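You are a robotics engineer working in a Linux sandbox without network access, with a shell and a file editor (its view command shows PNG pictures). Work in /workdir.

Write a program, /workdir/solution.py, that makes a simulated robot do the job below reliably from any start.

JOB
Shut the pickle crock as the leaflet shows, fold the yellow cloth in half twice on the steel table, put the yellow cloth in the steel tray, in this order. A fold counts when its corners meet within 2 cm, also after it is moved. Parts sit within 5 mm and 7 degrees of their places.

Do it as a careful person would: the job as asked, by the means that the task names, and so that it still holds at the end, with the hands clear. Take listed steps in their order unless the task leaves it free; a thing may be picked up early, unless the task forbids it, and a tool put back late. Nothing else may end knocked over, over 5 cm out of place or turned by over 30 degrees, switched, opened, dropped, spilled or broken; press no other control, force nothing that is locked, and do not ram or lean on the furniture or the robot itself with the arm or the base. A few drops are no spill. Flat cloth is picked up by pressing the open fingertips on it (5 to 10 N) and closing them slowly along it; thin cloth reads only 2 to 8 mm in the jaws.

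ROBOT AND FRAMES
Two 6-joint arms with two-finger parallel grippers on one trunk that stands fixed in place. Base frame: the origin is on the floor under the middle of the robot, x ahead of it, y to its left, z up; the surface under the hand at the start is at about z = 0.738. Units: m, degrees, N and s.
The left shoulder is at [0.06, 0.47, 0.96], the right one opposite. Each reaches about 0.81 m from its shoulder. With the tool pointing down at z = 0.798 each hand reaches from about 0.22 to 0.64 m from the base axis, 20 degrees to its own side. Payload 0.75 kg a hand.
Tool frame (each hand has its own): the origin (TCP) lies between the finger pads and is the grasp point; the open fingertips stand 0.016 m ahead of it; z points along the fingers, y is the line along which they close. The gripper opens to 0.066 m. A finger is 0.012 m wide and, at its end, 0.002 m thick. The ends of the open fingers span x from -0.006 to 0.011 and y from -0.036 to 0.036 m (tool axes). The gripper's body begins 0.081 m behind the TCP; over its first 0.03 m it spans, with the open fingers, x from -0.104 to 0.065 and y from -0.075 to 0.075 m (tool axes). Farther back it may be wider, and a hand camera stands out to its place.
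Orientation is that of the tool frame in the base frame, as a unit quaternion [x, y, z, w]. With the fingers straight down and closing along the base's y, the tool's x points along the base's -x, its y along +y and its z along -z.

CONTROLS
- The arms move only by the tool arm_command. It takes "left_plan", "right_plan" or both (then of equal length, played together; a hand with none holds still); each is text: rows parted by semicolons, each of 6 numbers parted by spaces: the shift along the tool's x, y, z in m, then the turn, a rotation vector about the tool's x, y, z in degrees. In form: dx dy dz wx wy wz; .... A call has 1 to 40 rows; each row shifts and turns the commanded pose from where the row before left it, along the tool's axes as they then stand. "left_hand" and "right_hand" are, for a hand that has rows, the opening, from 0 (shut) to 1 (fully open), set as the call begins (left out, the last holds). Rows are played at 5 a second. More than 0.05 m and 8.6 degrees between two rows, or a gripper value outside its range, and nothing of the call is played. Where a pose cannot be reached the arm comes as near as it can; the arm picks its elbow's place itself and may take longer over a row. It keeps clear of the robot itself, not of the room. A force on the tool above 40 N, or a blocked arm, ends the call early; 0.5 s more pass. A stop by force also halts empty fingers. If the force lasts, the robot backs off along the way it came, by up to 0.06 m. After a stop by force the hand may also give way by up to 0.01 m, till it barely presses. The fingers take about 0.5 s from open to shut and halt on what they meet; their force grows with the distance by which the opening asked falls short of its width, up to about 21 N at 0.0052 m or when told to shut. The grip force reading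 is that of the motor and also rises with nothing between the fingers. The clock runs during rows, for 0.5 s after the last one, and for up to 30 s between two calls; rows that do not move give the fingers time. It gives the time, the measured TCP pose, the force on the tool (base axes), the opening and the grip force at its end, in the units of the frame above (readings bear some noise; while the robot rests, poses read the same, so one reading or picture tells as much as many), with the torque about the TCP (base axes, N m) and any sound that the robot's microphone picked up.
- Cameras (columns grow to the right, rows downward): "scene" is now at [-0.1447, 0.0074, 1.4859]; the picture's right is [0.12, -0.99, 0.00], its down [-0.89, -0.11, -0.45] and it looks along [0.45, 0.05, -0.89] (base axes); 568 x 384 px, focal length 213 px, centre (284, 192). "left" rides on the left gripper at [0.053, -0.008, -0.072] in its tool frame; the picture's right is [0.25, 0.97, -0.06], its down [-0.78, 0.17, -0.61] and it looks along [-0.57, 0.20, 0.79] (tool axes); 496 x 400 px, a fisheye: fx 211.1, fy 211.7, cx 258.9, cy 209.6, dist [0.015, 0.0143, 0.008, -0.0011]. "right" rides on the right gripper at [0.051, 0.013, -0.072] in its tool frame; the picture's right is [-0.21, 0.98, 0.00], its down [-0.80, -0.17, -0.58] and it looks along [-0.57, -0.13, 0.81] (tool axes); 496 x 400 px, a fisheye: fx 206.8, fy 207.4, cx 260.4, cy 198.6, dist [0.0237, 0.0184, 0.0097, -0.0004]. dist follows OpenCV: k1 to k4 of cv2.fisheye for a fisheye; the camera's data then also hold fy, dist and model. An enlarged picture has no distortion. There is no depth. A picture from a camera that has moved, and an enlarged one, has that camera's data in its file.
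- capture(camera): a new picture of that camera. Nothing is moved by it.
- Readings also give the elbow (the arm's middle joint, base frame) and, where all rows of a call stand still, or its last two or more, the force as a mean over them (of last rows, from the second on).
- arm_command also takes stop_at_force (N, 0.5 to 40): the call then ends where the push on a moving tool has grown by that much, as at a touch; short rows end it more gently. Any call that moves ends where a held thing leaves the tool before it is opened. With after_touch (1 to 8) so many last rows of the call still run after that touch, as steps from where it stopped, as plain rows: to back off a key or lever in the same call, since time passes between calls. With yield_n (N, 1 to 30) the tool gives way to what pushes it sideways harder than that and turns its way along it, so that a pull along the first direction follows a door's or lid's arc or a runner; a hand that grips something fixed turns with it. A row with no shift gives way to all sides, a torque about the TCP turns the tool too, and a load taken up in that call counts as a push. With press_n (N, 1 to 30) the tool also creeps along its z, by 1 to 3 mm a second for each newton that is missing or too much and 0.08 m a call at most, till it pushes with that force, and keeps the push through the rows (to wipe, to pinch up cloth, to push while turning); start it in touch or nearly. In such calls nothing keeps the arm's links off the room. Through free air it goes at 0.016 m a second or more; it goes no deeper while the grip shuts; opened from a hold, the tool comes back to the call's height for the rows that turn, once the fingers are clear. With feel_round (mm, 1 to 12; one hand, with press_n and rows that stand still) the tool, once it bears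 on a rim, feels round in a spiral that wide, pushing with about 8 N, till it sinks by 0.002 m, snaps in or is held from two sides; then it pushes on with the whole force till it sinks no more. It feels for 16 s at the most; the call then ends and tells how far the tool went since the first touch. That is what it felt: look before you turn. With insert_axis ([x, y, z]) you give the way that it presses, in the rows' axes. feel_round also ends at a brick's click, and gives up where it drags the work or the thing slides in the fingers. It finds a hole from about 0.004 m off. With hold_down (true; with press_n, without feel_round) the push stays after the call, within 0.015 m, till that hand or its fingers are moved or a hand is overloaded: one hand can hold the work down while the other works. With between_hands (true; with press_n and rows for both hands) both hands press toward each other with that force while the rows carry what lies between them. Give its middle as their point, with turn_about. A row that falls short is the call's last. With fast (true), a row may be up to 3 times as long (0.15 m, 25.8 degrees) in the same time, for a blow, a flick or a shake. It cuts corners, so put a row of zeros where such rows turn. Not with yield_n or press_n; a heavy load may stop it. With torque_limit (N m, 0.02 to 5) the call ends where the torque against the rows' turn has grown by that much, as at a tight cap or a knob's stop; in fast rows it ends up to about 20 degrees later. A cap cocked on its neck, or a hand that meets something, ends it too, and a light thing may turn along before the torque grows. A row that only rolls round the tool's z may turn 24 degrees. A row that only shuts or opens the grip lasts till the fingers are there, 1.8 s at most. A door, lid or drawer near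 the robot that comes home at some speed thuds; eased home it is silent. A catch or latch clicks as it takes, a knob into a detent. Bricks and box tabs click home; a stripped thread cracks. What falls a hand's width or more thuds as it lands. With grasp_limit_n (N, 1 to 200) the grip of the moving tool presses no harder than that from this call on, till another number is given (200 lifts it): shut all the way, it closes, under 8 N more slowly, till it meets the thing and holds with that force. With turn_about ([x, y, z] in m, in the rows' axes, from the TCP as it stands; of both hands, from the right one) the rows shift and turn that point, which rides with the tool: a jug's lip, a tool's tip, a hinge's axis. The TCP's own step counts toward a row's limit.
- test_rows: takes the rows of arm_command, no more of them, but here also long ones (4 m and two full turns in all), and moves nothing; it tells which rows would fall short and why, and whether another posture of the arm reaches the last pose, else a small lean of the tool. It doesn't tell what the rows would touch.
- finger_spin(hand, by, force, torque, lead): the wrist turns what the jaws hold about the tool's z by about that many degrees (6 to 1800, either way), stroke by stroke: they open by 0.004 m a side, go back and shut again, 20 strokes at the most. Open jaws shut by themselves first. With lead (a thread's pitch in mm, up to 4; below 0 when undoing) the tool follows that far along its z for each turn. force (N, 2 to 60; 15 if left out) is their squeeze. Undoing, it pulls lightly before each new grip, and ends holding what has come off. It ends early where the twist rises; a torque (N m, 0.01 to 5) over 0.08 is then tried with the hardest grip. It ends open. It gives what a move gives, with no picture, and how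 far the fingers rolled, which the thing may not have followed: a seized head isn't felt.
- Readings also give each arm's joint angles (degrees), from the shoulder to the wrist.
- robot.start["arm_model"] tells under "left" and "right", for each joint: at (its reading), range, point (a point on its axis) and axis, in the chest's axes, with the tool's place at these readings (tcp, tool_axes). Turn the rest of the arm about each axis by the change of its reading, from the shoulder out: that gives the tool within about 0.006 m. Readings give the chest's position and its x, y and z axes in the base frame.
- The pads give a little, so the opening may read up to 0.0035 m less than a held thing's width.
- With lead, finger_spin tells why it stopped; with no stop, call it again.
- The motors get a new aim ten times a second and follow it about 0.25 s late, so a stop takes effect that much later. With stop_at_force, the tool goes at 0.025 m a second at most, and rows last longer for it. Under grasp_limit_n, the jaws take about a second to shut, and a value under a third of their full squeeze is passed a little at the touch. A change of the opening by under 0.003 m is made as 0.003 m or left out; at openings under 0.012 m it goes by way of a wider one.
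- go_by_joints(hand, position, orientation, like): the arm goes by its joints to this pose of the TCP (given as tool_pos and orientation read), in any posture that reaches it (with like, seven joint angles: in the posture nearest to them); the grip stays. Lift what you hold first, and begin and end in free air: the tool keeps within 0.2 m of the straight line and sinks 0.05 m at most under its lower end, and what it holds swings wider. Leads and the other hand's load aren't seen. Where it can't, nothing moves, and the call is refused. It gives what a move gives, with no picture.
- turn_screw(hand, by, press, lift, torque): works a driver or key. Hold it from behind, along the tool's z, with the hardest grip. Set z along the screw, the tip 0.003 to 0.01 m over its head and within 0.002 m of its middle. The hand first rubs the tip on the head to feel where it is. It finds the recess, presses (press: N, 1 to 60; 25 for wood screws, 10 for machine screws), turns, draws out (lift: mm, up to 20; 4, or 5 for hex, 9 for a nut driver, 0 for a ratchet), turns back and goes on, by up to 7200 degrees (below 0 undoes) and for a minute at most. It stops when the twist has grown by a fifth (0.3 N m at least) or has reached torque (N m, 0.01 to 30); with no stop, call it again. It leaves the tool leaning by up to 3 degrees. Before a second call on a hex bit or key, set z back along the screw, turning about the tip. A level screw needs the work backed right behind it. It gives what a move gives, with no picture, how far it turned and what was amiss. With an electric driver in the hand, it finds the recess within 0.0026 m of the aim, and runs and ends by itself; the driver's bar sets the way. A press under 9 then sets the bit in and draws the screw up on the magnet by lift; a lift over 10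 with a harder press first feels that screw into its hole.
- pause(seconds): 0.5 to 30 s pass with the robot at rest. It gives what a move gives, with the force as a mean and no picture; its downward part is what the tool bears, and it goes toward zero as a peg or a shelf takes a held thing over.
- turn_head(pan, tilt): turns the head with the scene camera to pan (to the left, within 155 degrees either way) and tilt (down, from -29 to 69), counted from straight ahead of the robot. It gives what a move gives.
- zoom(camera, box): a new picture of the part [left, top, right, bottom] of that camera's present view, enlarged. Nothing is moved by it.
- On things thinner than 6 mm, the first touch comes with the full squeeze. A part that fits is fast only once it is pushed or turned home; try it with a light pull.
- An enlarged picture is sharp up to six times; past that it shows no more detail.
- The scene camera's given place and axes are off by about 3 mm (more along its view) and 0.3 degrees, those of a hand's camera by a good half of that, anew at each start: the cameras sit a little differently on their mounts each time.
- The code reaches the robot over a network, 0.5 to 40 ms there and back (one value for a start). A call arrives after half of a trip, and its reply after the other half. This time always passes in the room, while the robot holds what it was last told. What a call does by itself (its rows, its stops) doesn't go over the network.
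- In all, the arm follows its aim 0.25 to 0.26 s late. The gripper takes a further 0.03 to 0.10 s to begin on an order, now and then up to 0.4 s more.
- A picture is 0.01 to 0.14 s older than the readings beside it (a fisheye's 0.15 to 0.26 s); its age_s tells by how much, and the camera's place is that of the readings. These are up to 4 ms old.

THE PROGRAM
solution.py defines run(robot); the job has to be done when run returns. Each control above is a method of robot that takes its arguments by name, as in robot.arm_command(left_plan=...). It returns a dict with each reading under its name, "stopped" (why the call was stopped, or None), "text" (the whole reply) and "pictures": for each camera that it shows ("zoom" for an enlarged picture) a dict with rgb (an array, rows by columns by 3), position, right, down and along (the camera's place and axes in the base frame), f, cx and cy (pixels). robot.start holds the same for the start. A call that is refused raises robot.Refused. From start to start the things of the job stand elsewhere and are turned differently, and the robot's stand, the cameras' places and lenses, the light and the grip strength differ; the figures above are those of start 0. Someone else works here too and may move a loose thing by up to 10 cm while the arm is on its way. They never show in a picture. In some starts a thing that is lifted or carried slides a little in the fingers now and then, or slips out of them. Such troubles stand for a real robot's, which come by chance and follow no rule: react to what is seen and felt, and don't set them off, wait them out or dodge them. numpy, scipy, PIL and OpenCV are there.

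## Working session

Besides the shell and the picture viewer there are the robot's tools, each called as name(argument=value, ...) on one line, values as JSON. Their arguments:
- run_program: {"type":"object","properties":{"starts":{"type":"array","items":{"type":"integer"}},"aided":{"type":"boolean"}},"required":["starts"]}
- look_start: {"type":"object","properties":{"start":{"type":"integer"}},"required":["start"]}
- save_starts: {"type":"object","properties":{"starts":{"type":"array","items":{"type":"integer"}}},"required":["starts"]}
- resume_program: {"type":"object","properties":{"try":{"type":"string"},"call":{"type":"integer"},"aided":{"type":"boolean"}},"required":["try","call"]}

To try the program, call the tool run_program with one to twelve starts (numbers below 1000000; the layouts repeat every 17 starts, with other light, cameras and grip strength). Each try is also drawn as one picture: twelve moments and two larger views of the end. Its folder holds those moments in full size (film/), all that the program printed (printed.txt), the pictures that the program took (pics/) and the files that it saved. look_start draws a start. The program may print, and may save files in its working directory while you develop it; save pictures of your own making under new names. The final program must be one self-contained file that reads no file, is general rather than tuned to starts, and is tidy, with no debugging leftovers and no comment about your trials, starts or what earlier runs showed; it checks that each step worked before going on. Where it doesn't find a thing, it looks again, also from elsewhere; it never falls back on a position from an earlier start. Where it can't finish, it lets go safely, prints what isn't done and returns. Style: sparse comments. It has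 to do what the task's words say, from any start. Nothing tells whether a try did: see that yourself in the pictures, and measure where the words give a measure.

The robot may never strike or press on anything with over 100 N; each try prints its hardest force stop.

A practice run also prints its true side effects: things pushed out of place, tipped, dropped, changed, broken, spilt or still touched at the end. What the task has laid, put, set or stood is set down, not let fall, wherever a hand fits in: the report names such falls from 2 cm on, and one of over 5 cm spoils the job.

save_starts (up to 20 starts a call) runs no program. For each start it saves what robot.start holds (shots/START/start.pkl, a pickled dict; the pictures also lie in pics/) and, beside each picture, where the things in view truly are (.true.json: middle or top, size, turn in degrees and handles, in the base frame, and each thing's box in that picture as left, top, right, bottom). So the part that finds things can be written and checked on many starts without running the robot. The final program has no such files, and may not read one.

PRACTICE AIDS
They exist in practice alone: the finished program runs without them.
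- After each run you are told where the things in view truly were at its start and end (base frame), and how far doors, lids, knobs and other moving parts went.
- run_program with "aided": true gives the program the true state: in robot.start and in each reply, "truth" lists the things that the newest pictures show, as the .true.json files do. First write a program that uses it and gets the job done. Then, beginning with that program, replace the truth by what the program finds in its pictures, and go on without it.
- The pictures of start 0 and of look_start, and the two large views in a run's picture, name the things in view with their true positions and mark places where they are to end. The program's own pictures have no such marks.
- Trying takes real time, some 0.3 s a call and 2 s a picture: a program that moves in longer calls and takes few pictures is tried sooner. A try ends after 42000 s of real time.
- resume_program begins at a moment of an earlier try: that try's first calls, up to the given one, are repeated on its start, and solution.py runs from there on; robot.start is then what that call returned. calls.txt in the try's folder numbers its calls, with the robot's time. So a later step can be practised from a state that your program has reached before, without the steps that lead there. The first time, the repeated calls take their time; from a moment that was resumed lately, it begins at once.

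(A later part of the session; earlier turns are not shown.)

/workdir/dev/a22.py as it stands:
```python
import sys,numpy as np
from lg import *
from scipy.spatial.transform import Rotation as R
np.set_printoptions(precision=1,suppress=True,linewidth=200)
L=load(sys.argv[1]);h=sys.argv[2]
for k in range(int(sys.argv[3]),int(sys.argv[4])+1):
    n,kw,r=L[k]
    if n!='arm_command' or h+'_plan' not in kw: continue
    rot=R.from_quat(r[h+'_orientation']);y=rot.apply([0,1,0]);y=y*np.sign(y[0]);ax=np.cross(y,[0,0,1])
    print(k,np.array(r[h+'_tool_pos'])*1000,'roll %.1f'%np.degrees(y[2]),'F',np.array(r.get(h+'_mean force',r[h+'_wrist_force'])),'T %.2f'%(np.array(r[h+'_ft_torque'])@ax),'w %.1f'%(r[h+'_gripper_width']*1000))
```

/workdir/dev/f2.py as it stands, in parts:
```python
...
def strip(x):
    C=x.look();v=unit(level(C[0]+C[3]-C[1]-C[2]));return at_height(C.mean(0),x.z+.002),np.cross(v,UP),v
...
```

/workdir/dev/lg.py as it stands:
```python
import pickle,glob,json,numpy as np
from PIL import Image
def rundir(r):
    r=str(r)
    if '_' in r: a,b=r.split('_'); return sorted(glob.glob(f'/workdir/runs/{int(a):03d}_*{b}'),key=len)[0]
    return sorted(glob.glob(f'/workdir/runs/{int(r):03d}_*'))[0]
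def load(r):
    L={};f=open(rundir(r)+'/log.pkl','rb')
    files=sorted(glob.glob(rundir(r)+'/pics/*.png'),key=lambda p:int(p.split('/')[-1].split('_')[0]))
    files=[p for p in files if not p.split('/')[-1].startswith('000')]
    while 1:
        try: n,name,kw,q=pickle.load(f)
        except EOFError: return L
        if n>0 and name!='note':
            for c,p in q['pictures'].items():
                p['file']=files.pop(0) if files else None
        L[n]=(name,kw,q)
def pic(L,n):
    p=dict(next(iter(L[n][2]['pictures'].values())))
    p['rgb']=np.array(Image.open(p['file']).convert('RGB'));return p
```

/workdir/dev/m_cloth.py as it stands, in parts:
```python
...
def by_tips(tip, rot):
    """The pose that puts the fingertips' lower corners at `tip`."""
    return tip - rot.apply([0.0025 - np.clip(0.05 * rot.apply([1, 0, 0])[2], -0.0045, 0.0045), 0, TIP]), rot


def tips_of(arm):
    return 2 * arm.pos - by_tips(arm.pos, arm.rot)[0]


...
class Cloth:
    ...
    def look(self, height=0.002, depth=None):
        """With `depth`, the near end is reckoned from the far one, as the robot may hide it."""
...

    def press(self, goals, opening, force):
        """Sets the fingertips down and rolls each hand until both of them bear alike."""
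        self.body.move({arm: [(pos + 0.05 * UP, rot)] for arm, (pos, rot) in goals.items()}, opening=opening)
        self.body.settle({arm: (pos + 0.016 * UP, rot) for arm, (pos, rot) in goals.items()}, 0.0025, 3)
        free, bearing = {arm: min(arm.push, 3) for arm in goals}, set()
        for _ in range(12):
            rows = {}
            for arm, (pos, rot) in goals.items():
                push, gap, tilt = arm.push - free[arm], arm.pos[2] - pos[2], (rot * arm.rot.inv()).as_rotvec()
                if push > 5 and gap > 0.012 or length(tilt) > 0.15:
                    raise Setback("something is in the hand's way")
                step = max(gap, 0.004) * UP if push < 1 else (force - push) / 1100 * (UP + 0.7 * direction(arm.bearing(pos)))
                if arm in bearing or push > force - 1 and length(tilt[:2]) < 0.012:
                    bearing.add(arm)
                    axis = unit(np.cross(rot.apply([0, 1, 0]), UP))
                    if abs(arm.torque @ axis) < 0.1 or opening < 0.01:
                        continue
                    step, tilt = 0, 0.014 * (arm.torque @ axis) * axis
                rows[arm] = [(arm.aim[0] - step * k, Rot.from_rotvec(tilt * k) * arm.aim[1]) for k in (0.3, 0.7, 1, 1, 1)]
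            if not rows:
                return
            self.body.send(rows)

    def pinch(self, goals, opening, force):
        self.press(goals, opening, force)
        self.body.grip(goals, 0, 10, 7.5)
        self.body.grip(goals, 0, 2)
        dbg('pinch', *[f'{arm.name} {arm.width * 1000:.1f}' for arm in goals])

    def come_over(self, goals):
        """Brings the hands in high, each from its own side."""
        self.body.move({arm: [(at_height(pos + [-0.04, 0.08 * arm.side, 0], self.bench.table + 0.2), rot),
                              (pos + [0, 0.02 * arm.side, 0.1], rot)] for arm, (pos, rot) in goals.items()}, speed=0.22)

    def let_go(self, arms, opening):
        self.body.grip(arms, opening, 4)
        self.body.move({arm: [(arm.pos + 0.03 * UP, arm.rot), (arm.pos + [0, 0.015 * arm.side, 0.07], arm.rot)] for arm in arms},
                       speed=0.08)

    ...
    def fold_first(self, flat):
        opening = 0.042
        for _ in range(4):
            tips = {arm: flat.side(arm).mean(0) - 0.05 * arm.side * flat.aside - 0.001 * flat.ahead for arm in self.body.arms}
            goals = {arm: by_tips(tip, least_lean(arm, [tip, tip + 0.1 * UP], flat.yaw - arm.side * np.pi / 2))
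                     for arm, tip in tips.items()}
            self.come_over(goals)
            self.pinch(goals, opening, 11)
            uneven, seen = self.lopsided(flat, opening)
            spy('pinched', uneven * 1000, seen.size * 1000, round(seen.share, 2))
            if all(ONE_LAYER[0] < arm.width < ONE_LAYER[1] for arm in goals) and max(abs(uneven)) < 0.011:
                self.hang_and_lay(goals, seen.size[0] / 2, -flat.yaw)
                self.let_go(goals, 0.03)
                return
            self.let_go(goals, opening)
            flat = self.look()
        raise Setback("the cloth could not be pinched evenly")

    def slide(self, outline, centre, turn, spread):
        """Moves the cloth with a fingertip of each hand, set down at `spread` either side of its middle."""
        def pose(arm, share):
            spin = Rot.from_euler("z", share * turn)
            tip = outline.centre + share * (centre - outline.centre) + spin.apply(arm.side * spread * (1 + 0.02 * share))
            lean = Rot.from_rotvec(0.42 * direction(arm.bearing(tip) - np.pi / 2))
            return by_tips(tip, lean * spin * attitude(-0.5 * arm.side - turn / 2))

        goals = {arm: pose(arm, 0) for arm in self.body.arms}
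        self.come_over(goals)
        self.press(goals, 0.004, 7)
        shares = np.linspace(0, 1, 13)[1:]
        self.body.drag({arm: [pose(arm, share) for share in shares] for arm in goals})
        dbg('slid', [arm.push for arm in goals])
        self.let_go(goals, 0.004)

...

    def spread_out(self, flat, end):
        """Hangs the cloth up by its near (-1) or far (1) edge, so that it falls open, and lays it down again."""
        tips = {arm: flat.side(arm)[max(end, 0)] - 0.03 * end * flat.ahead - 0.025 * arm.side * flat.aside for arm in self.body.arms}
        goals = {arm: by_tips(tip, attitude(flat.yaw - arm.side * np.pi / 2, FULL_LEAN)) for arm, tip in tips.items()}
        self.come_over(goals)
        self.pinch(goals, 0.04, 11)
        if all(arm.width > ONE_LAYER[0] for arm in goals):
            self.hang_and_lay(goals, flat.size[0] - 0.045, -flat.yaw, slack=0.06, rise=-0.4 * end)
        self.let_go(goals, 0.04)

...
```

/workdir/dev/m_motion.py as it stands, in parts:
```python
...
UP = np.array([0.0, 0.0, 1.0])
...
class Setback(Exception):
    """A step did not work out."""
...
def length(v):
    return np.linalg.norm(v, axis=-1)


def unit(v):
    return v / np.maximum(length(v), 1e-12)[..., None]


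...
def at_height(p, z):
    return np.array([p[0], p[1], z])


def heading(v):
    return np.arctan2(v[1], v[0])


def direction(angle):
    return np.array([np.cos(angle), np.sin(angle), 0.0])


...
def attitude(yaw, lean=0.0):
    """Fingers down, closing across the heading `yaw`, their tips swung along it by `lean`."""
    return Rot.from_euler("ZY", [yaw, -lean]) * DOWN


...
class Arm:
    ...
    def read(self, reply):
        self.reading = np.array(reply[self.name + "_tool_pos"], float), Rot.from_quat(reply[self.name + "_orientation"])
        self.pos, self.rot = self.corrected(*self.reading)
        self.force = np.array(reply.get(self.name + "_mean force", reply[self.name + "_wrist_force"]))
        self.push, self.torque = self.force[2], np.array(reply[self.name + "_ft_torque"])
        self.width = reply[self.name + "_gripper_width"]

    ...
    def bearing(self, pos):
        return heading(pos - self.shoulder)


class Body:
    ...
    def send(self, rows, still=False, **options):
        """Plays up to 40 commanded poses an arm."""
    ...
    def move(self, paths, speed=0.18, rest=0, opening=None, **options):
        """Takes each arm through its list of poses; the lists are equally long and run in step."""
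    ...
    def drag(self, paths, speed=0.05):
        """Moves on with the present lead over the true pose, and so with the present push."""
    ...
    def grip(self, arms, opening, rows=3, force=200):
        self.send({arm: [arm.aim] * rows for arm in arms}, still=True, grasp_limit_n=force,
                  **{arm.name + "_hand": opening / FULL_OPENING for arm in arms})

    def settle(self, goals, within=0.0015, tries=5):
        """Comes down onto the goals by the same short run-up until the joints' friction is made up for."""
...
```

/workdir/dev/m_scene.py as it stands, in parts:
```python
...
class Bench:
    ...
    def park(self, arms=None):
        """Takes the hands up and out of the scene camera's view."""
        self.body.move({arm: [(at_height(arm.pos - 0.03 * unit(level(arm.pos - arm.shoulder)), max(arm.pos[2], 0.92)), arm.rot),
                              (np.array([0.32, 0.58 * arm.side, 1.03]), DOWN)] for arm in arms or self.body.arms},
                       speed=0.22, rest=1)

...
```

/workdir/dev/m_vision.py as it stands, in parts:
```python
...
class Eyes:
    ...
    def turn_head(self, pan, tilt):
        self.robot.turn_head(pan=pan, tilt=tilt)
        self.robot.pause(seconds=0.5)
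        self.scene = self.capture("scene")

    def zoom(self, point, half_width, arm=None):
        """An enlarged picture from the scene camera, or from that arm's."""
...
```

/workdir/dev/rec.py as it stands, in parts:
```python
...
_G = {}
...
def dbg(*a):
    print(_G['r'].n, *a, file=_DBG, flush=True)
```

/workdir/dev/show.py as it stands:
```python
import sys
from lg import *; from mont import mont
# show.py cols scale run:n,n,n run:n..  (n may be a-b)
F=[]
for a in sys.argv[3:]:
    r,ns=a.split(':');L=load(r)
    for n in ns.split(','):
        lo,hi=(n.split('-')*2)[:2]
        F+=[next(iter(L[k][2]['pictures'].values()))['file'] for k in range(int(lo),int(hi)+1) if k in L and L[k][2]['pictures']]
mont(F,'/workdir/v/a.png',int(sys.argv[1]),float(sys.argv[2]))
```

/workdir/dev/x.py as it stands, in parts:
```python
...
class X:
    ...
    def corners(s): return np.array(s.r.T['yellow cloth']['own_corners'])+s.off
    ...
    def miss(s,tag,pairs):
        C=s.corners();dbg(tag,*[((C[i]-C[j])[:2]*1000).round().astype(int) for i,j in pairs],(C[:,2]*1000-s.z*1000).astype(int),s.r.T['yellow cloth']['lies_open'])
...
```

View /workdir/v/a.png

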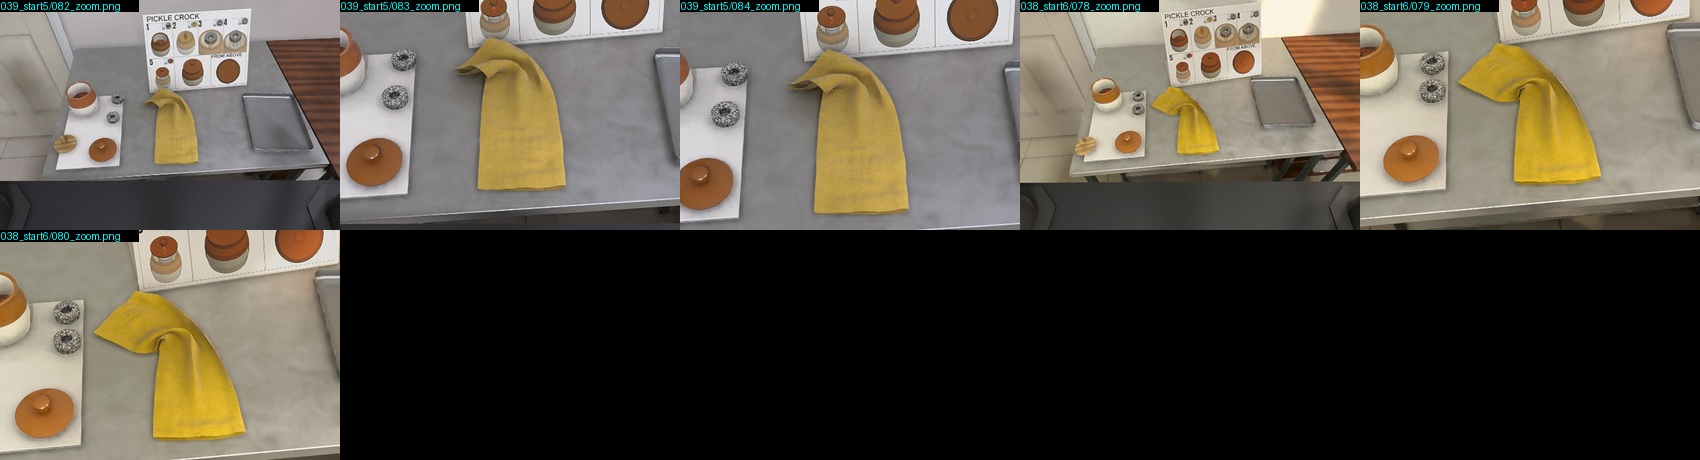

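```bash
cd /workdir/dev; cp m_cloth.py old/m_cloth_v3.py; python - <<'E'
s=open('m_cloth.py').read()
a=s.index('    def press(');b=s.index('    def pinch(')
s=s[:a]+'''    def press(self, goals, opening, force):
        """Sets the fingertips down and rolls each hand until both of them bear alike."""
        self.body.move({arm: [(pos + 0.05 * UP, rot)] for arm, (pos, rot) in goals.items()}, opening=opening)
        self.body.settle({arm: (pos + 0.016 * UP, rot) for arm, (pos, rot) in goals.items()}, 0.002, 4)
        free, rolls = {arm: min(arm.push, 3) for arm in goals}, {}
        for _ in range(20):
            rows = {}
            for arm, (pos, rot) in goals.items():
                push, gap, tilt = arm.push - free[arm], arm.pos[2] - pos[2], (rot * arm.rot.inv()).as_rotvec()
                if push > 5 and gap > 0.012 or length(tilt) > 0.15:
                    raise Setback("something is in the hand's way")
                step = max(gap, 0.004) * UP if push < 1 else (force - push) / 1100 * (UP + 0.7 * direction(arm.bearing(pos)))
                if arm in rolls or push > force - 1 and length(tilt[:2]) < 0.02:
                    axis = unit(np.cross(rot.apply([0, 1, 0]), UP))
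                    twist = arm.torque @ axis
                    roll = rolls.setdefault(arm, np.copysign(0.008, twist))
                    if abs(twist) < 0.25 * force * opening or abs(roll) < 0.002 or opening < 0.01:
                        continue
                    rolls[arm] = roll if roll * twist > 0 else -roll / 2
                    step, tilt = 0, rolls[arm] * axis
                rows[arm] = [(arm.aim[0] - step * k, Rot.from_rotvec(tilt * k) * arm.aim[1]) for k in (0.3, 0.7, 1, 1, 1)]
            if not rows:
                break
            self.body.send(rows)
        dbg('press', _, *[f'{(arm.pos - pos) * 1000} T{arm.torque @ unit(np.cross(rot.apply([0, 1, 0]), UP)):.2f}' for arm, (pos, rot) in goals.items()])

'''+s[b:]
s=s.replace(" and max(abs(uneven)) < 0.011:",":")
a=s.index('    def slide(');b=s.index('    def spread_out(')
s=s[:a]+'''    def turn_strip(self, strip):
        """Swings the strip round with a fingertip of each hand, and pushes its near end onto the table."""
        near = max(self.bench.near_edge + 0.025, 0.248)
        centre, turn = np.array([near + 0.14, np.clip(strip.centre[1], -0.02, 0.03), strip.centre[2]]), -1.65 - strip.yaw
        spread = 0.1 * strip.aside - 0.025 * strip.ahead

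        def pose(arm, share, push=0.0):
            spin = Rot.from_euler("z", share * turn)
            tip = strip.centre + share * (centre - strip.centre) + spin.apply(arm.side * spread * (1 + 0.02 * share)) + [push, 0, 0]
            lean = Rot.from_rotvec(0.48 * direction(arm.bearing(tip) - np.pi / 2))
            return by_tips(tip, lean * spin * attitude(-0.5 * arm.side - turn / 2))

        goals = {arm: pose(arm, 0) for arm in self.body.arms}
        self.come_over(goals)
        self.press(goals, 0.004, 7)
        self.body.drag({arm: [pose(arm, share) for share in np.linspace(0, 1, 13)[1:]] + [pose(arm, 1, 0.036 - 0.024 * arm.side)]
                        for arm in goals})
        self.let_go(goals, 0.004)

'''+s[b:]
open('m_cloth.py','w').write(s)
s=open('x.py').read()
s+='''    try:
        b=_G['x'].b;_G['x'].B.park();b.move({a:[(np.array([.1,.95*a.side,1.15]),attitude(a.side*1.5,.7))] for a in b.arms},speed=.24);robot.turn_head(pan=150,tilt=0)
    except Exception as e: dbg(repr(e)[:80])
def I(v): return (np.array(v)*1000).round().astype(int)
'''
open('x.py','w').write(s)
E
cat > t30.py <<'E'
def main(x):
    c,B,b=x.c,x.B,x.b
    c.fold_first(c.look());strip=c.look(.004);x.miss('FOLD1',[(3,0),(2,1)]);c.turn_strip(strip);strip=c.look(.003)
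    half=.053;gap=.004;lean=-.3
    d={0:.022,3:.026,5:.04,10:.022,11:.026,12:.043,6:.022,16:.04}[x.sid];op=d+gap
    def pose(arm,mid,yaw,roll=0): return by_tips(mid+half*arm.side*direction(yaw+np.pi/2),Rot.from_rotvec(-roll*direction(yaw+np.pi/2))*attitude(yaw+arm.side*np.pi/2,lean))
    def go(*st,speed=.08,rest=2,**k): b.move({arm:[pose(arm,*q) for q in st] for arm in b.arms},speed=speed,rest=rest,**k)
    def W(): return np.array([a.width for a in b.arms])*1000
    v=unit(strip.corners[3]-strip.corners[0]);u=np.cross(v,UP);yaw=heading(u);A=np.array([u,v,UP]).T;C=x.corners()
    mid=at_height(strip.corners[3]-(half+.019)*v+(op/2-gap)*u,x.z+.001)
    goals={arm:pose(arm,mid,yaw,.01) for arm in b.arms}
    c.come_over(goals);c.pinch(goals,op,12)
    for a in b.arms: B.eyes.zoom(tips_of(a),.04,a)
    lean=-.46
    go((mid+.04*UP+.005*u,yaw),speed=.05)
    D=x.look();dbg('pre',d,'yaw',round(np.degrees(yaw)),I((C[1]-strip.corners[3])@A)[:2],I((C[2]-strip.corners[3])@A)[:2],W(),'held',I((D[1]-tips_of(b.left))@A),I((D[2]-D[1])@A))
    def log(tag,hand=False):
        if hand: B.eyes.zoom(tips_of(b.left),.06,b.left)
        E=x.look();dbg(tag,'T',I(tips_of(b.left)-[0,0,x.z]),*I(E[[0,3,2,1]]-[0,0,x.z]));return E
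    P=lambda a,h,r=0:(np.array([a,0,x.z+h]),0,r)
    xf=max(.52,B.near_edge+.235)
    go(P(xf-.26,.12),P(xf-.255,.19),P(xf-.2,.175));E=log('top')
    e=(E[0]+E[3])/2;m=np.array([e[0]-d,e[1]-.071,x.z])
    go((m+[-.08,0,.08],0,.1),(m+[0,0,.018],0,.25));log('over',1)
    b.grip(goals,.03);log('open',1)
    go((m+[.02+d/2,0,.018],0,.4),(m+[.02+d/2,0,.05],0,.4),speed=.04);log('swept',1)
    m=m-[.02,0,0];c.press({arm:pose(arm,m,0,.06) for arm in b.arms},.004,6)
    for o in (.018,.03,.042,.054,.066): b.send({a:[(a.aim[0]+[.006,0,0],a.aim[1])]*2 for a in b.arms},left_hand=o/.066,right_hand=o/.066)
    log('iron',1)
    c.let_go(goals,.066);p=c.look(.008);x.miss('FOLD2',[(3,0),(2,0),(1,0)])
E
./mk t30.py
```

```text
(no output)
```

run_program(starts=[0,3,5,6,10,11,12,16], aided=true)

```text
start 0: the program ran to its end; ended at 119 s after 71 calls; force stops 0; side effects: none; picture: runs/040_start0/film.png
truly, at the start (base frame, m): wooden disc middle [0.398, 0.345, 0.767], turned -89.0 degrees; stone ring middle [0.528, 0.217, 0.755], turned -78.0 degrees; stone ring middle [0.599, 0.233, 0.752], turned -84.0 degrees; crock lid middle [0.32, 0.242, 0.767], turned -89.0 degrees; yellow cloth middle [0.428, -0.04, 0.739], its own corners [[0.29, 0.163, 0.739], [0.27, -0.233, 0.743], [0.568, -0.244, 0.739], [0.584, 0.153, 0.739]], 100% lying open; steel table top [0.585, -0.041, 0.738], turned -89.0 degrees; cloth tray top [0.464, -0.397, 0.742], turned -103.0 degrees; crock work board middle [0.423, 0.291, 0.742], turned -89.0 degrees; pickle crock middle [0.525, 0.335, 0.796], turned -89.0 degrees
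truly, at the end (base frame, m): wooden disc middle [0.398, 0.345, 0.767], turned -89.0 degrees; stone ring middle [0.528, 0.217, 0.755], turned -78.0 degrees; stone ring middle [0.599, 0.233, 0.752], turned -84.0 degrees; crock lid middle [0.32, 0.242, 0.767], turned -89.0 degrees; yellow cloth middle [0.402, -0.019, 0.741], its own corners [[0.6, 0.045, 0.74], [0.205, 0.056, 0.745], [0.206, 0.051, 0.738], [0.603, 0.039, 0.739]], 51% lying open; steel table top [0.585, -0.041, 0.738], turned -89.0 degrees

start 3: the program ran to its end; ended at 178 s after 120 calls; force stops 0; side effects: none; picture: runs/040_start3/film.png
truly, at the start (base frame, m): wooden disc middle [0.399, 0.475, 0.763], turned 176.0 degrees; stone ring middle [0.506, 0.306, 0.751], turned -91.0 degrees; stone ring middle [0.57, 0.29, 0.751], turned -165.0 degrees; crock lid middle [0.355, 0.323, 0.763], turned -85.0 degrees; yellow cloth middle [0.515, 0.042, 0.735], its own corners [[0.351, 0.224, 0.735], [0.387, -0.171, 0.739], [0.683, -0.141, 0.735], [0.644, 0.254, 0.736]], 100% lying open; steel table top [0.637, 0.058, 0.735], turned -85.0 degrees; cloth tray top [0.548, -0.275, 0.739], turned -81.0 degrees; crock work board middle [0.454, 0.379, 0.739], turned -85.0 degrees; pickle crock middle [0.553, 0.429, 0.792], turned -85.0 degrees; steel tray middle [0.548, -0.275, 0.746], turned -81.0 degrees
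truly, at the end (base frame, m): wooden disc middle [0.399, 0.475, 0.763], turned 176.0 degrees; stone ring middle [0.506, 0.306, 0.751], turned -91.0 degrees; stone ring middle [0.57, 0.29, 0.751], turned -165.0 degrees; crock lid middle [0.355, 0.323, 0.763], turned -85.0 degrees; yellow cloth middle [0.412, -0.022, 0.741], its own corners [[0.491, 0.09, 0.735], [0.492, 0.041, 0.739], [0.429, 0.028, 0.74], [0.505, 0.069, 0.735]], 28% lying open; steel table top [0.637, 0.058, 0.735], turned -85.0 degrees; cloth tray top [0.548, -0.275, 0.739], turned -81.0 degrees

start 5: the program ran to its end; ended at 125 s after 75 calls; force stops 0; side effects: none; picture: runs/040_start5/film.png
truly, at the start (base frame, m): wooden disc middle [0.353, 0.369, 0.775], turned -75.0 degrees; stone ring middle [0.469, 0.216, 0.763], turned -86.0 degrees; stone ring middle [0.568, 0.213, 0.763], turned -21.0 degrees; crock lid middle [0.326, 0.231, 0.775], turned -86.0 degrees; yellow cloth middle [0.465, -0.062, 0.747], its own corners [[0.312, 0.13, 0.747], [0.324, -0.267, 0.751], [0.622, -0.254, 0.747], [0.606, 0.143, 0.748]], 100% lying open; steel table top [0.605, -0.038, 0.746], turned -86.0 degrees; cloth tray top [0.458, -0.4, 0.75], turned -92.0 degrees; crock work board middle [0.426, 0.285, 0.75], turned -86.0 degrees; pickle crock middle [0.526, 0.334, 0.804], turned -86.0 degrees; pickle crock leaflet middle [0.733, -0.114, 0.879], turned -83.0 degrees
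truly, at the end (base frame, m): wooden disc middle [0.353, 0.369, 0.775], turned -75.0 degrees; stone ring middle [0.469, 0.216, 0.763], turned -86.0 degrees; stone ring middle [0.568, 0.213, 0.763], turned -21.0 degrees; crock lid middle [0.326, 0.231, 0.775], turned -86.0 degrees; yellow cloth middle [0.428, -0.023, 0.75], its own corners [[0.62, 0.034, 0.749], [0.234, 0.046, 0.754], [0.235, 0.042, 0.747], [0.621, 0.03, 0.747]], 49% lying open; steel table top [0.605, -0.038, 0.746], turned -86.0 degrees

start 6: the program ran to its end; ended at 106 s after 65 calls; force stops 0; side effects: none; picture: runs/040_start6/film.png
truly, at the start (base frame, m): wooden disc middle [0.354, 0.387, 0.771], turned -78.0 degrees; stone ring middle [0.524, 0.215, 0.76], turned -93.0 degrees; stone ring middle [0.597, 0.224, 0.76], turned -164.0 degrees; crock lid middle [0.369, 0.231, 0.772], turned -84.0 degrees; yellow cloth middle [0.543, -0.055, 0.744], its own corners [[0.38, 0.129, 0.744], [0.412, -0.267, 0.748], [0.709, -0.239, 0.744], [0.676, 0.15, 0.744]], 100% lying open; steel table top [0.655, -0.031, 0.743], turned -84.0 degrees; cloth tray top [0.577, -0.367, 0.747], turned -89.0 degrees; crock work board middle [0.468, 0.287, 0.747], turned -84.0 degrees; pickle crock middle [0.566, 0.339, 0.801], turned -84.0 degrees
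truly, at the end (base frame, m): wooden disc middle [0.354, 0.387, 0.771], turned -78.0 degrees; stone ring middle [0.524, 0.215, 0.76], turned -93.0 degrees; stone ring middle [0.597, 0.224, 0.76], turned -164.0 degrees; crock lid middle [0.369, 0.231, 0.772], turned -84.0 degrees; yellow cloth middle [0.478, -0.013, 0.745], its own corners [[0.659, 0.055, 0.744], [0.294, 0.061, 0.748], [0.294, 0.057, 0.744], [0.644, 0.052, 0.744]], 47% lying open; steel table top [0.655, -0.031, 0.743], turned -84.0 degrees; cloth tray top [0.577, -0.367, 0.747], turned -89.0 degrees

start 10: the program ran to its end; ended at 121 s after 73 calls; force stops 0; side effects: none; picture: runs/040_start10/film.png
truly, at the start (base frame, m): wooden disc middle [0.352, 0.491, 0.768], turned -148.0 degrees; stone ring middle [0.457, 0.341, 0.756], turned -83.0 degrees; stone ring middle [0.591, 0.335, 0.755], turned -127.0 degrees; crock lid middle [0.313, 0.35, 0.768], turned -83.0 degrees; yellow cloth middle [0.447, 0.067, 0.74], its own corners [[0.281, 0.248, 0.74], [0.319, -0.146, 0.744], [0.615, -0.114, 0.74], [0.574, 0.281, 0.741]], 100% lying open; steel table top [0.603, 0.094, 0.74], turned -83.0 degrees; cloth tray top [0.457, -0.294, 0.743], turned -89.0 degrees; pickle crock middle [0.508, 0.462, 0.797], turned -83.0 degrees; crock work board middle [0.411, 0.408, 0.743], turned -83.0 degrees; steel tray middle [0.457, -0.294, 0.75], turned -89.0 degrees
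truly, at the end (base frame, m): wooden disc middle [0.352, 0.491, 0.768], turned -148.0 degrees; stone ring middle [0.457, 0.341, 0.756], turned -83.0 degrees; stone ring middle [0.591, 0.335, 0.755], turned -127.0 degrees; crock lid middle [0.313, 0.35, 0.768], turned -83.0 degrees; yellow cloth middle [0.433, 0.031, 0.743], its own corners [[0.626, 0.092, 0.741], [0.235, 0.089, 0.747], [0.235, 0.085, 0.74], [0.629, 0.09, 0.74]], 49% lying open; steel table top [0.603, 0.094, 0.74], turned -83.0 degrees

start 11: the program ran to its end; ended at 129 s after 77 calls; force stops 0; side effects: none; picture: runs/040_start11/film.png
truly, at the start (base frame, m): wooden disc middle [0.419, 0.402, 0.776], turned -52.0 degrees; stone ring middle [0.464, 0.201, 0.764], turned -52.0 degrees; stone ring middle [0.698, 0.21, 0.756], turned 47.0 degrees; crock lid middle [0.37, 0.258, 0.776], turned -94.0 degrees; yellow cloth middle [0.448, -0.043, 0.749], its own corners [[0.315, 0.163, 0.749], [0.285, -0.232, 0.752], [0.582, -0.251, 0.749], [0.609, 0.146, 0.749]], 100% lying open; steel table top [0.607, -0.048, 0.748], turned -94.0 degrees; cloth tray top [0.466, -0.378, 0.752], turned -105.0 degrees; steel tray middle [0.466, -0.378, 0.759], turned -105.0 degrees; crock work board middle [0.477, 0.297, 0.752], turned -94.0 degrees
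truly, at the end (base frame, m): wooden disc middle [0.419, 0.402, 0.776], turned -52.0 degrees; stone ring middle [0.464, 0.201, 0.764], turned -52.0 degrees; stone ring middle [0.698, 0.21, 0.756], turned 47.0 degrees; crock lid middle [0.37, 0.258, 0.776], turned -94.0 degrees; yellow cloth middle [0.424, -0.021, 0.75], its own corners [[0.621, 0.04, 0.75], [0.227, 0.051, 0.75], [0.229, 0.05, 0.746], [0.625, 0.032, 0.749]], 51% lying open; steel table top [0.607, -0.048, 0.748], turned -94.0 degrees

start 12: the program ran to its end; ended at 124 s after 76 calls; force stops 0; side effects: none; picture: runs/040_start12/film.png
truly, at the start (base frame, m): wooden disc middle [0.475, 0.447, 0.778], turned -96.0 degrees; stone ring middle [0.501, 0.3, 0.766], turned -44.0 degrees; stone ring middle [0.732, 0.301, 0.758], turned 173.0 degrees; crock lid middle [0.385, 0.355, 0.778], turned -96.0 degrees; yellow cloth middle [0.446, 0.055, 0.75], its own corners [[0.313, 0.261, 0.75], [0.285, -0.135, 0.754], [0.582, -0.153, 0.75], [0.607, 0.244, 0.751]], 100% lying open; steel table top [0.61, 0.04, 0.75], turned -96.0 degrees; cloth tray top [0.449, -0.284, 0.754], turned -106.0 degrees; crock work board middle [0.493, 0.39, 0.754], turned -96.0 degrees; steel tray middle [0.449, -0.284, 0.761], turned -106.0 degrees; pickle crock middle [0.6, 0.421, 0.807], turned -96.0 degrees
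truly, at the end (base frame, m): wooden disc middle [0.475, 0.447, 0.778], turned -96.0 degrees; stone ring middle [0.501, 0.3, 0.766], turned -44.0 degrees; stone ring middle [0.732, 0.301, 0.758], turned 173.0 degrees; crock lid middle [0.385, 0.355, 0.778], turned -96.0 degrees; yellow cloth middle [0.416, 0.031, 0.752], its own corners [[0.613, 0.095, 0.751], [0.219, 0.104, 0.743], [0.222, 0.103, 0.738], [0.618, 0.089, 0.75]], 50% lying open; steel table top [0.61, 0.04, 0.75], turned -96.0 degrees; cloth tray top [0.449, -0.284, 0.754], turned -106.0 degrees

start 16: the program ran to its end; ended at 104 s after 62 calls; force stops 0; side effects: none; picture: runs/040_start16/film.png
truly, at the start (base frame, m): wooden disc middle [0.464, 0.429, 0.771], turned -78.0 degrees; stone ring middle [0.56, 0.26, 0.759], turned -91.0 degrees; stone ring middle [0.733, 0.344, 0.751], turned -164.0 degrees; crock lid middle [0.418, 0.288, 0.771], turned -91.0 degrees; yellow cloth middle [0.513, -0.01, 0.743], its own corners [[0.376, 0.194, 0.743], [0.355, -0.202, 0.747], [0.653, -0.215, 0.743], [0.67, 0.183, 0.744]], 100% lying open; steel table top [0.671, -0.006, 0.743], turned -91.0 degrees; cloth tray top [0.503, -0.324, 0.747], turned -89.0 degrees; crock work board middle [0.523, 0.333, 0.747], turned -91.0 degrees; pickle crock middle [0.627, 0.373, 0.8], turned -91.0 degrees; steel tray middle [0.503, -0.324, 0.754], turned -89.0 degrees
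truly, at the end (base frame, m): wooden disc middle [0.464, 0.429, 0.771], turned -78.0 degrees; stone ring middle [0.56, 0.26, 0.759], turned -91.0 degrees; stone ring middle [0.733, 0.344, 0.751], turned -164.0 degrees; crock lid middle [0.418, 0.288, 0.771], turned -91.0 degrees; yellow cloth middle [0.476, 0.001, 0.744], its own corners [[0.671, 0.076, 0.744], [0.281, 0.072, 0.731], [0.285, 0.068, 0.727], [0.674, 0.071, 0.743]], 50% lying open; steel table top [0.671, -0.006, 0.743], turned -91.0 degrees; cloth tray top [0.503, -0.324, 0.747], turned -89.0 degrees
```

```bash
cd /workdir/dev; EX='calib\|look\|pinched\|hang\|press' ./dd 40 0 3 5 6 10 11 12 16
```

```text
== 0
36 pinch left 2.2 right 2.2
47 FOLD1 [8 4] [5 1] [2 8 1 1] 0.51
68 STOP ["left hand out of reach, approached as far as the arm can: row 2 (row 2: the arm would meet the robot's body; short by 0.007 m and 0.0 degrees)", "right hand out of reach, approached as far as the arm can: row 2 (row 2: the arm would meet the robot's body; short by 0.005 m and 0.0 degrees)"]
== 3
39 pinch left 2.4 right 1.8
50 FOLD1 [27  3] [3 6] [0 5 0 0] 0.5
83 pinch left 1.8 right 4.6
87 pre 0.026 yaw 5 [ -2 -24] [  2 -30] [1.8 2.4] held [-4 -9  6] [-24 -12 -33]
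89 top T [313  48 174] [495  91   0] [506  69   0] [270  -5 133] [310  38 180]
92 over T [467  58  17] [499  92   0] [511  70   0] [438  27   4] [462  48  22]
95 open T [470  60  16] [499  92   0] [511  70   0] [438  26   4] [480  44  28]
98 swept T [501  62  35] [499  92   0] [511  70   0] [438  26   4] [499  46   4]
112 iron T [483  54   7] [491  89   0] [505  69   0] [430  29   9] [493  41   4]
117 FOLD2 [ 14 -21] [-62 -62] [  1 -49] [0 4 5 0] 0.28
== 5
39 pinch left 2.3 right 2.3
50 FOLD1 [8 3] [3 1] [2 8 1 1] 0.51
72 STOP ["left hand out of reach, approached as far as the arm can: row 3 (row 3: the arm would meet the robot's body; short by 0.005 m and 0.0 degrees)"]
== 6
40 pinch left 7.5 right 2.0
51 FOLD1 [  2 -18] [3 1] [1 5 1 1] 0.51
62 STOP ['left hand out of reach, approached as far as the arm can: row 1 (row 1: joint 2 at its end (1 is at the shoulder); short by 0.004 m and 0.0 degrees)']
62 send:171 < move:190 < drag:197 < turn_strip:712 < main:794 < run:786 Setback('a pose is out of reach')
== 10
41 pinch left 2.0 right 2.3
52 FOLD1 [2 3] [3 0] [2 8 1 1] 0.51
70 STOP ["left hand out of reach, approached as far as the arm can: row 7 (row 7: the arm would meet the robot's body; short by 0.003 m and 0.0 degrees)"]
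== 11
40 pinch left 5.2 right 7.6
51 FOLD1 [8 5] [0 2] [2 7 1 1] 0.51
74 STOP ["right hand out of reach, approached as far as the arm can: row 3 (row 3: the arm would meet the robot's body; short by 0.005 m and 0.0 degrees)"]
== 12
42 pinch left 8.4 right 7.8
53 FOLD1 [7 6] [2 2] [2 7 0 0] 0.51
73 STOP ["left hand out of reach, approached as far as the arm can: row 1 (row 1: the arm would meet the robot's body; short by 0.007 m and 0.0 degrees)"]
== 16
37 pinch left 2.3 right 6.2
48 FOLD1 [5 4] [2 2] [1 7 0 0] 0.52
59 STOP ['left hand out of reach, approached as far as the arm can: row 37 (row 37: joint 2 at its end (1 is at the shoulder); short by 0.003 m and 0.0 degrees)']
59 send:171 < move:190 < drag:197 < turn_strip:712 < main:794 < run:786 Setback('a pose is out of reach')
```

```bash
cd /workdir/dev; python - <<'E'
s=open('x.py').read()
a=s.index("    try:\n        b=_G");b=s.index("def I(v)")
open('x.py','w').write(s[:a]+s[b:])
E
EX='calib\|STOP' ./dd 40 3 6 5| head -40; python a22.py 40_start5 right 55 63; python show.py 4 0.75 40_start5:64-68 40_start3:42,50,64-68 40_start6:43,51
```

```text
== 3
25 look [517.6  45.8] [299.4 395.8] 5.8 0.85
37 press 8 [1.2 0.2 1.6] T0.08 [-0.1 -0.9 -4.5] T-0.03
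39 pinch left 2.4 right 1.8
40 pinched [-13.2   1.5] [258.8 387.1] 0.65 true [-131 -132  131  111]
43 hang 0.08 dx [ 8 -4  2 32] z [43 43 41 50] w [2.1 1.8]
50 look [433.7  47.8] [149.9 393. ] -0.3 0.82
50 FOLD1 [27  3] [3 6] [0 5 0 0] 0.5
60 press 6 [ 4.8 -3.7  2.2] T0.02 [ 3.6  2.6 -4.1] T0.00
67 look [475.6  28.8] [360.2 155.2] -2.4 0.66
81 press 10 [ 1.8 -2.9  2. ] T0.04 [ 2.6  5.  -5.6] T0.02
83 pinch left 1.8 right 4.6
87 pre 0.026 yaw 5 [ -2 -24] [  2 -30] [1.8 2.4] held [-4 -9  6] [-24 -12 -33]
89 top T [313  48 174] [495  91   0] [506  69   0] [270  -5 133] [310  38 180]
92 over T [467  58  17] [499  92   0] [511  70   0] [438  27   4] [462  48  22]
95 open T [470  60  16] [499  92   0] [511  70   0] [438  26   4] [480  44  28]
98 swept T [501  62  35] [499  92   0] [511  70   0] [438  26   4] [499  46   4]
105 press 4 [ 2.6 -3.   5.1] T-0.04 [ 1.2  3.6 -1.8] T-0.12
112 iron T [483  54   7] [491  89   0] [505  69   0] [430  29   9] [493  41   4]
117 look [414.8  -8.5] [206.3 146.1] 16.5 0.82
117 FOLD2 [ 14 -21] [-62 -62] [  1 -49] [0 4 5 0] 0.28
== 6
25 look [543.3 -59.7] [297.6 394.3] 5.3 0.79
38 press 9 [-1.2 -0.3 -4.4] T-0.05 [ 0.1 -0.7 -0.2] T0.11
40 pinch left 7.5 right 2.0
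41 pinched [5.8 4.8] [267.2 388.3] 0.58 true [-130 -133  125  137]
44 hang 0.08 dx [-3 -8  0  2] z [43 43 42 40] w [2. 2.]
51 look [447.1 -57.3] [147.5 391.8] -1.9 0.79
51 FOLD1 [  2 -18] [3 1] [1 5 1 1] 0.51
60 press 5 [ 1.5  0.5 -4.4] T0.04 [ 1.9  0.9 -0.6] T0.01
62 send:171 < move:190 < drag:197 < turn_strip:712 < main:794 < run:786 Setback('a pose is out of reach')
== 5
25 look [465.1 -57.8] [298.9 396.9] 2.6 0.83
37 press 7 [-0.2 -0.6  0.1] T0.01 [-0.3  0.2 -2.9] T0.01
39 pinch left 2.3 right 2.3
40 pinched [3.1 3.8] [270.5 387.6] 0.52 true [-131 -131  127  130]
43 hang 0.08 dx [ 10 -13   0  12] z [42 52 51 43] w [1.9 2.3]
50 look [400.1 -57. ] [154.9 395.2] -0.7 0.94
50 FOLD1 [8 3] [3 1] [2 8 1 1] 0.51
59 press 5 [ 2.3 -2.8  0.5] T-0.08 [ 3.7  2.9 -2.6] T-0.04
55 [ 421.6 -164.9  771.3] roll 14.8 F [-1.4 -2.   2.1] T -0.04 w 4.6
56 [ 421.1 -164.2  767.6] roll 14.2 F [-3.  -2.6  2.3] T 0.03 w 4.2
57 [ 423.2 -161.9  767.5] roll 14.4 F [-3.5 -2.9  5.4] T 0.02 w 4.2
58 [ 424.2 -161.7  767.2] roll 14.9 F [-2.  -2.1  7.6] T -0.02 w 4.2
59 [ 424.2 -161.3  767.2] roll 14.4 F [-2.7 -3.3  8.8] T 0.04 w 4.2
60 [338.9 -52.5 765.3] roll 24.9 F [-4.2 -3.5  4.9] T 0.03 w 3.8
61 [358.6 -52.  765.5] roll 24.6 F [-3.6 -2.6  6.2] T 0.06 w 3.8
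62 [358.6 -52.  765.5] roll 24.6 F [-3.7 -2.8  6. ] T 0.05 w 3.8
63 [357.7 -64.1 826.8] roll 24.6 F [ 2.4  4.4 -2.4] T 0.02 w 4.2
```

View /workdir/v/a.png

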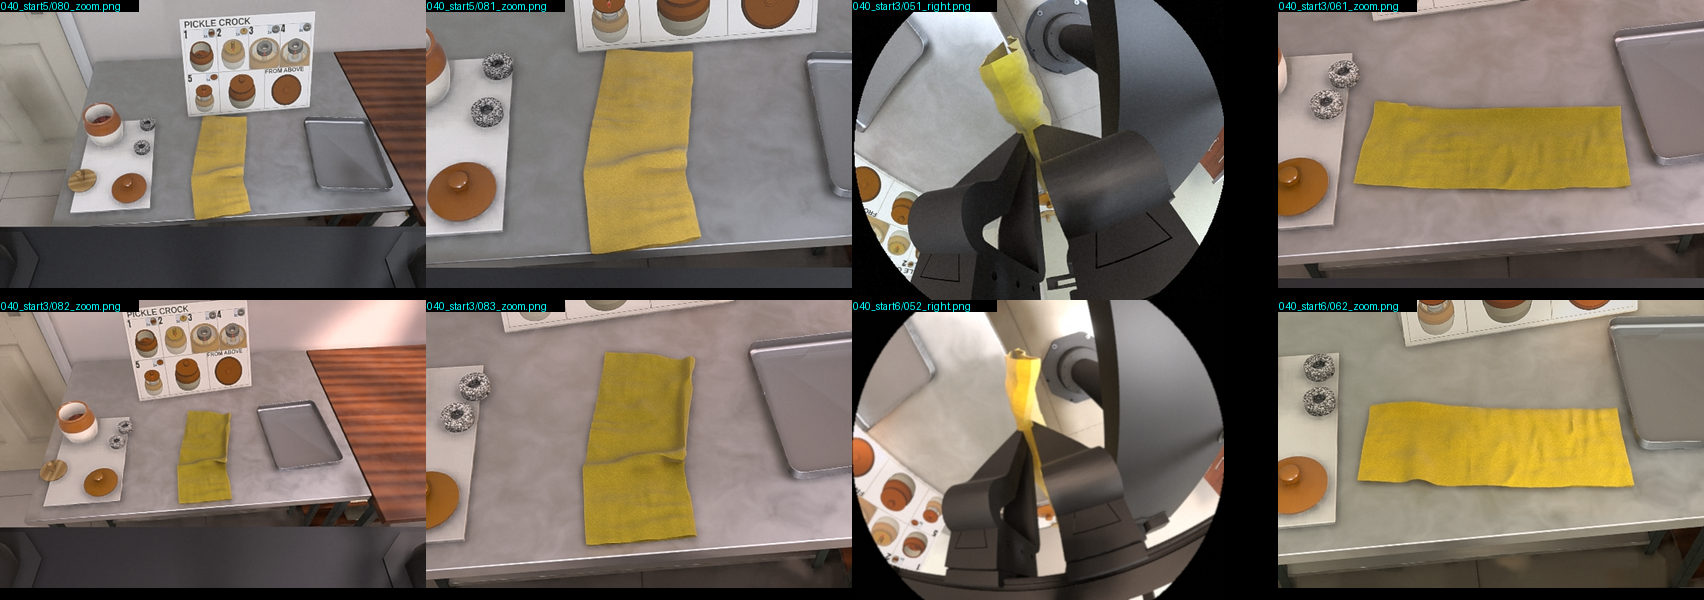

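```bash
cd /workdir/dev; python show.py 3 1 40_start3:25,40,43 40_start6:41,44,51
```

```text
(no output)
```

View /workdir/v/a.png

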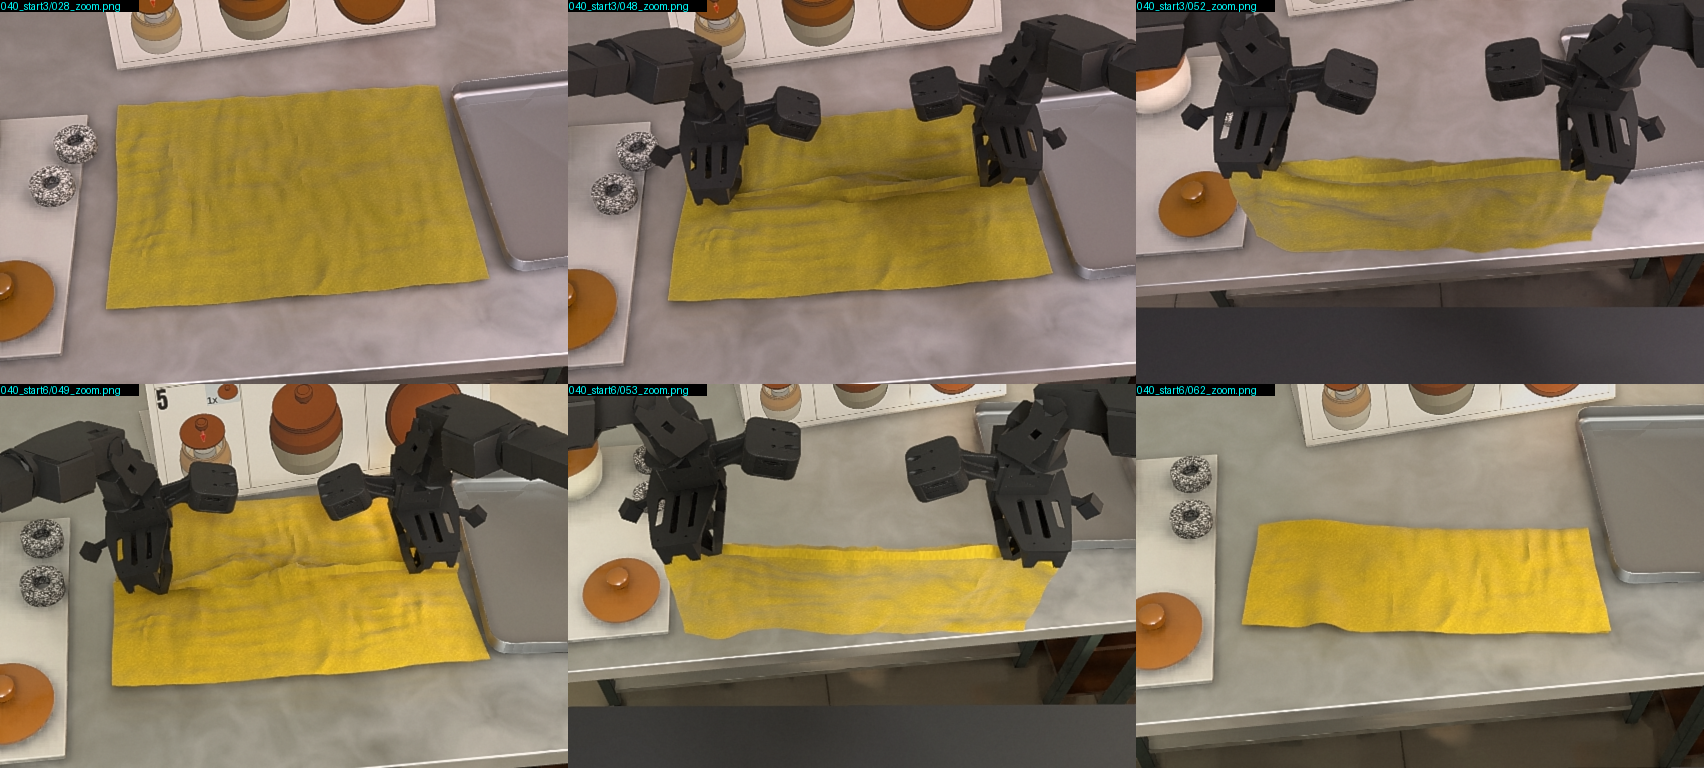

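```bash
cd /workdir/dev; python - <<'E'
from PIL import Image
R='/workdir/runs/039_start'
ims=[Image.open(R+'0/pics/125_zoom.png').crop((200,100,380,290)).resize((470,496),Image.LANCZOS),Image.open(R+'0/pics/118_zoom.png'),Image.open(R+'11/pics/126_zoom.png').crop((190,95,370,285)).resize((470,496),Image.LANCZOS)]
o=Image.new('RGB',(1440,496));x=0
for i in ims: o.paste(i,(x,0));x+=i.width
o.save('/workdir/v/a.png')
E
```

```text
(no output)
```

View /workdir/v/a.png

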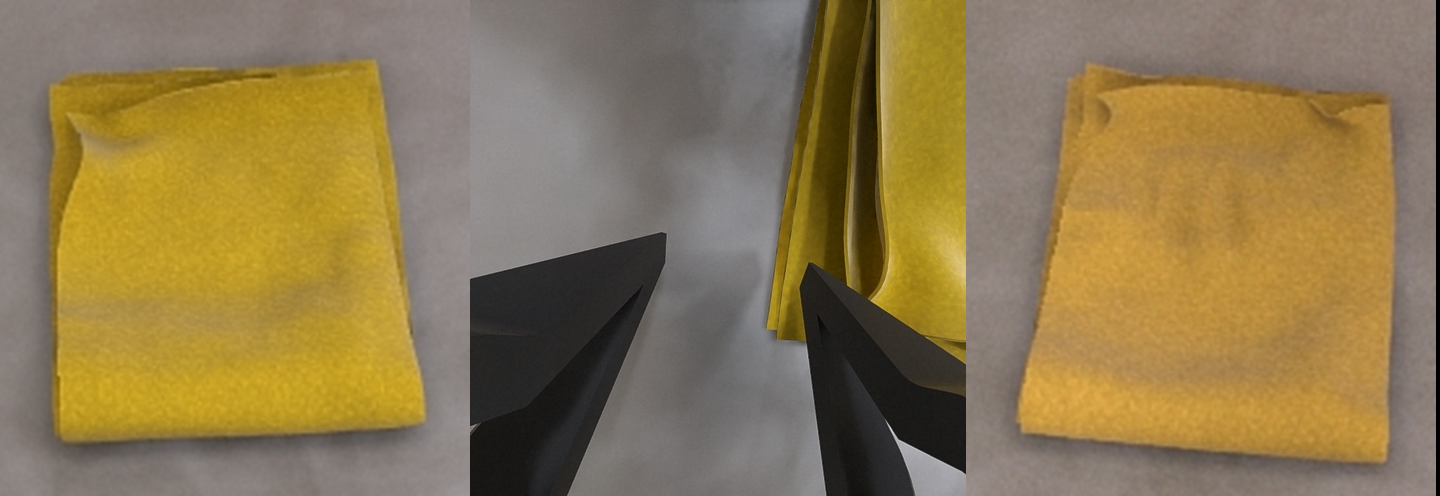

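```bash
cd /workdir/dev; python show.py 4 0.7 39_start0:85,87 39_start5:89,91
```

```text
(no output)
```

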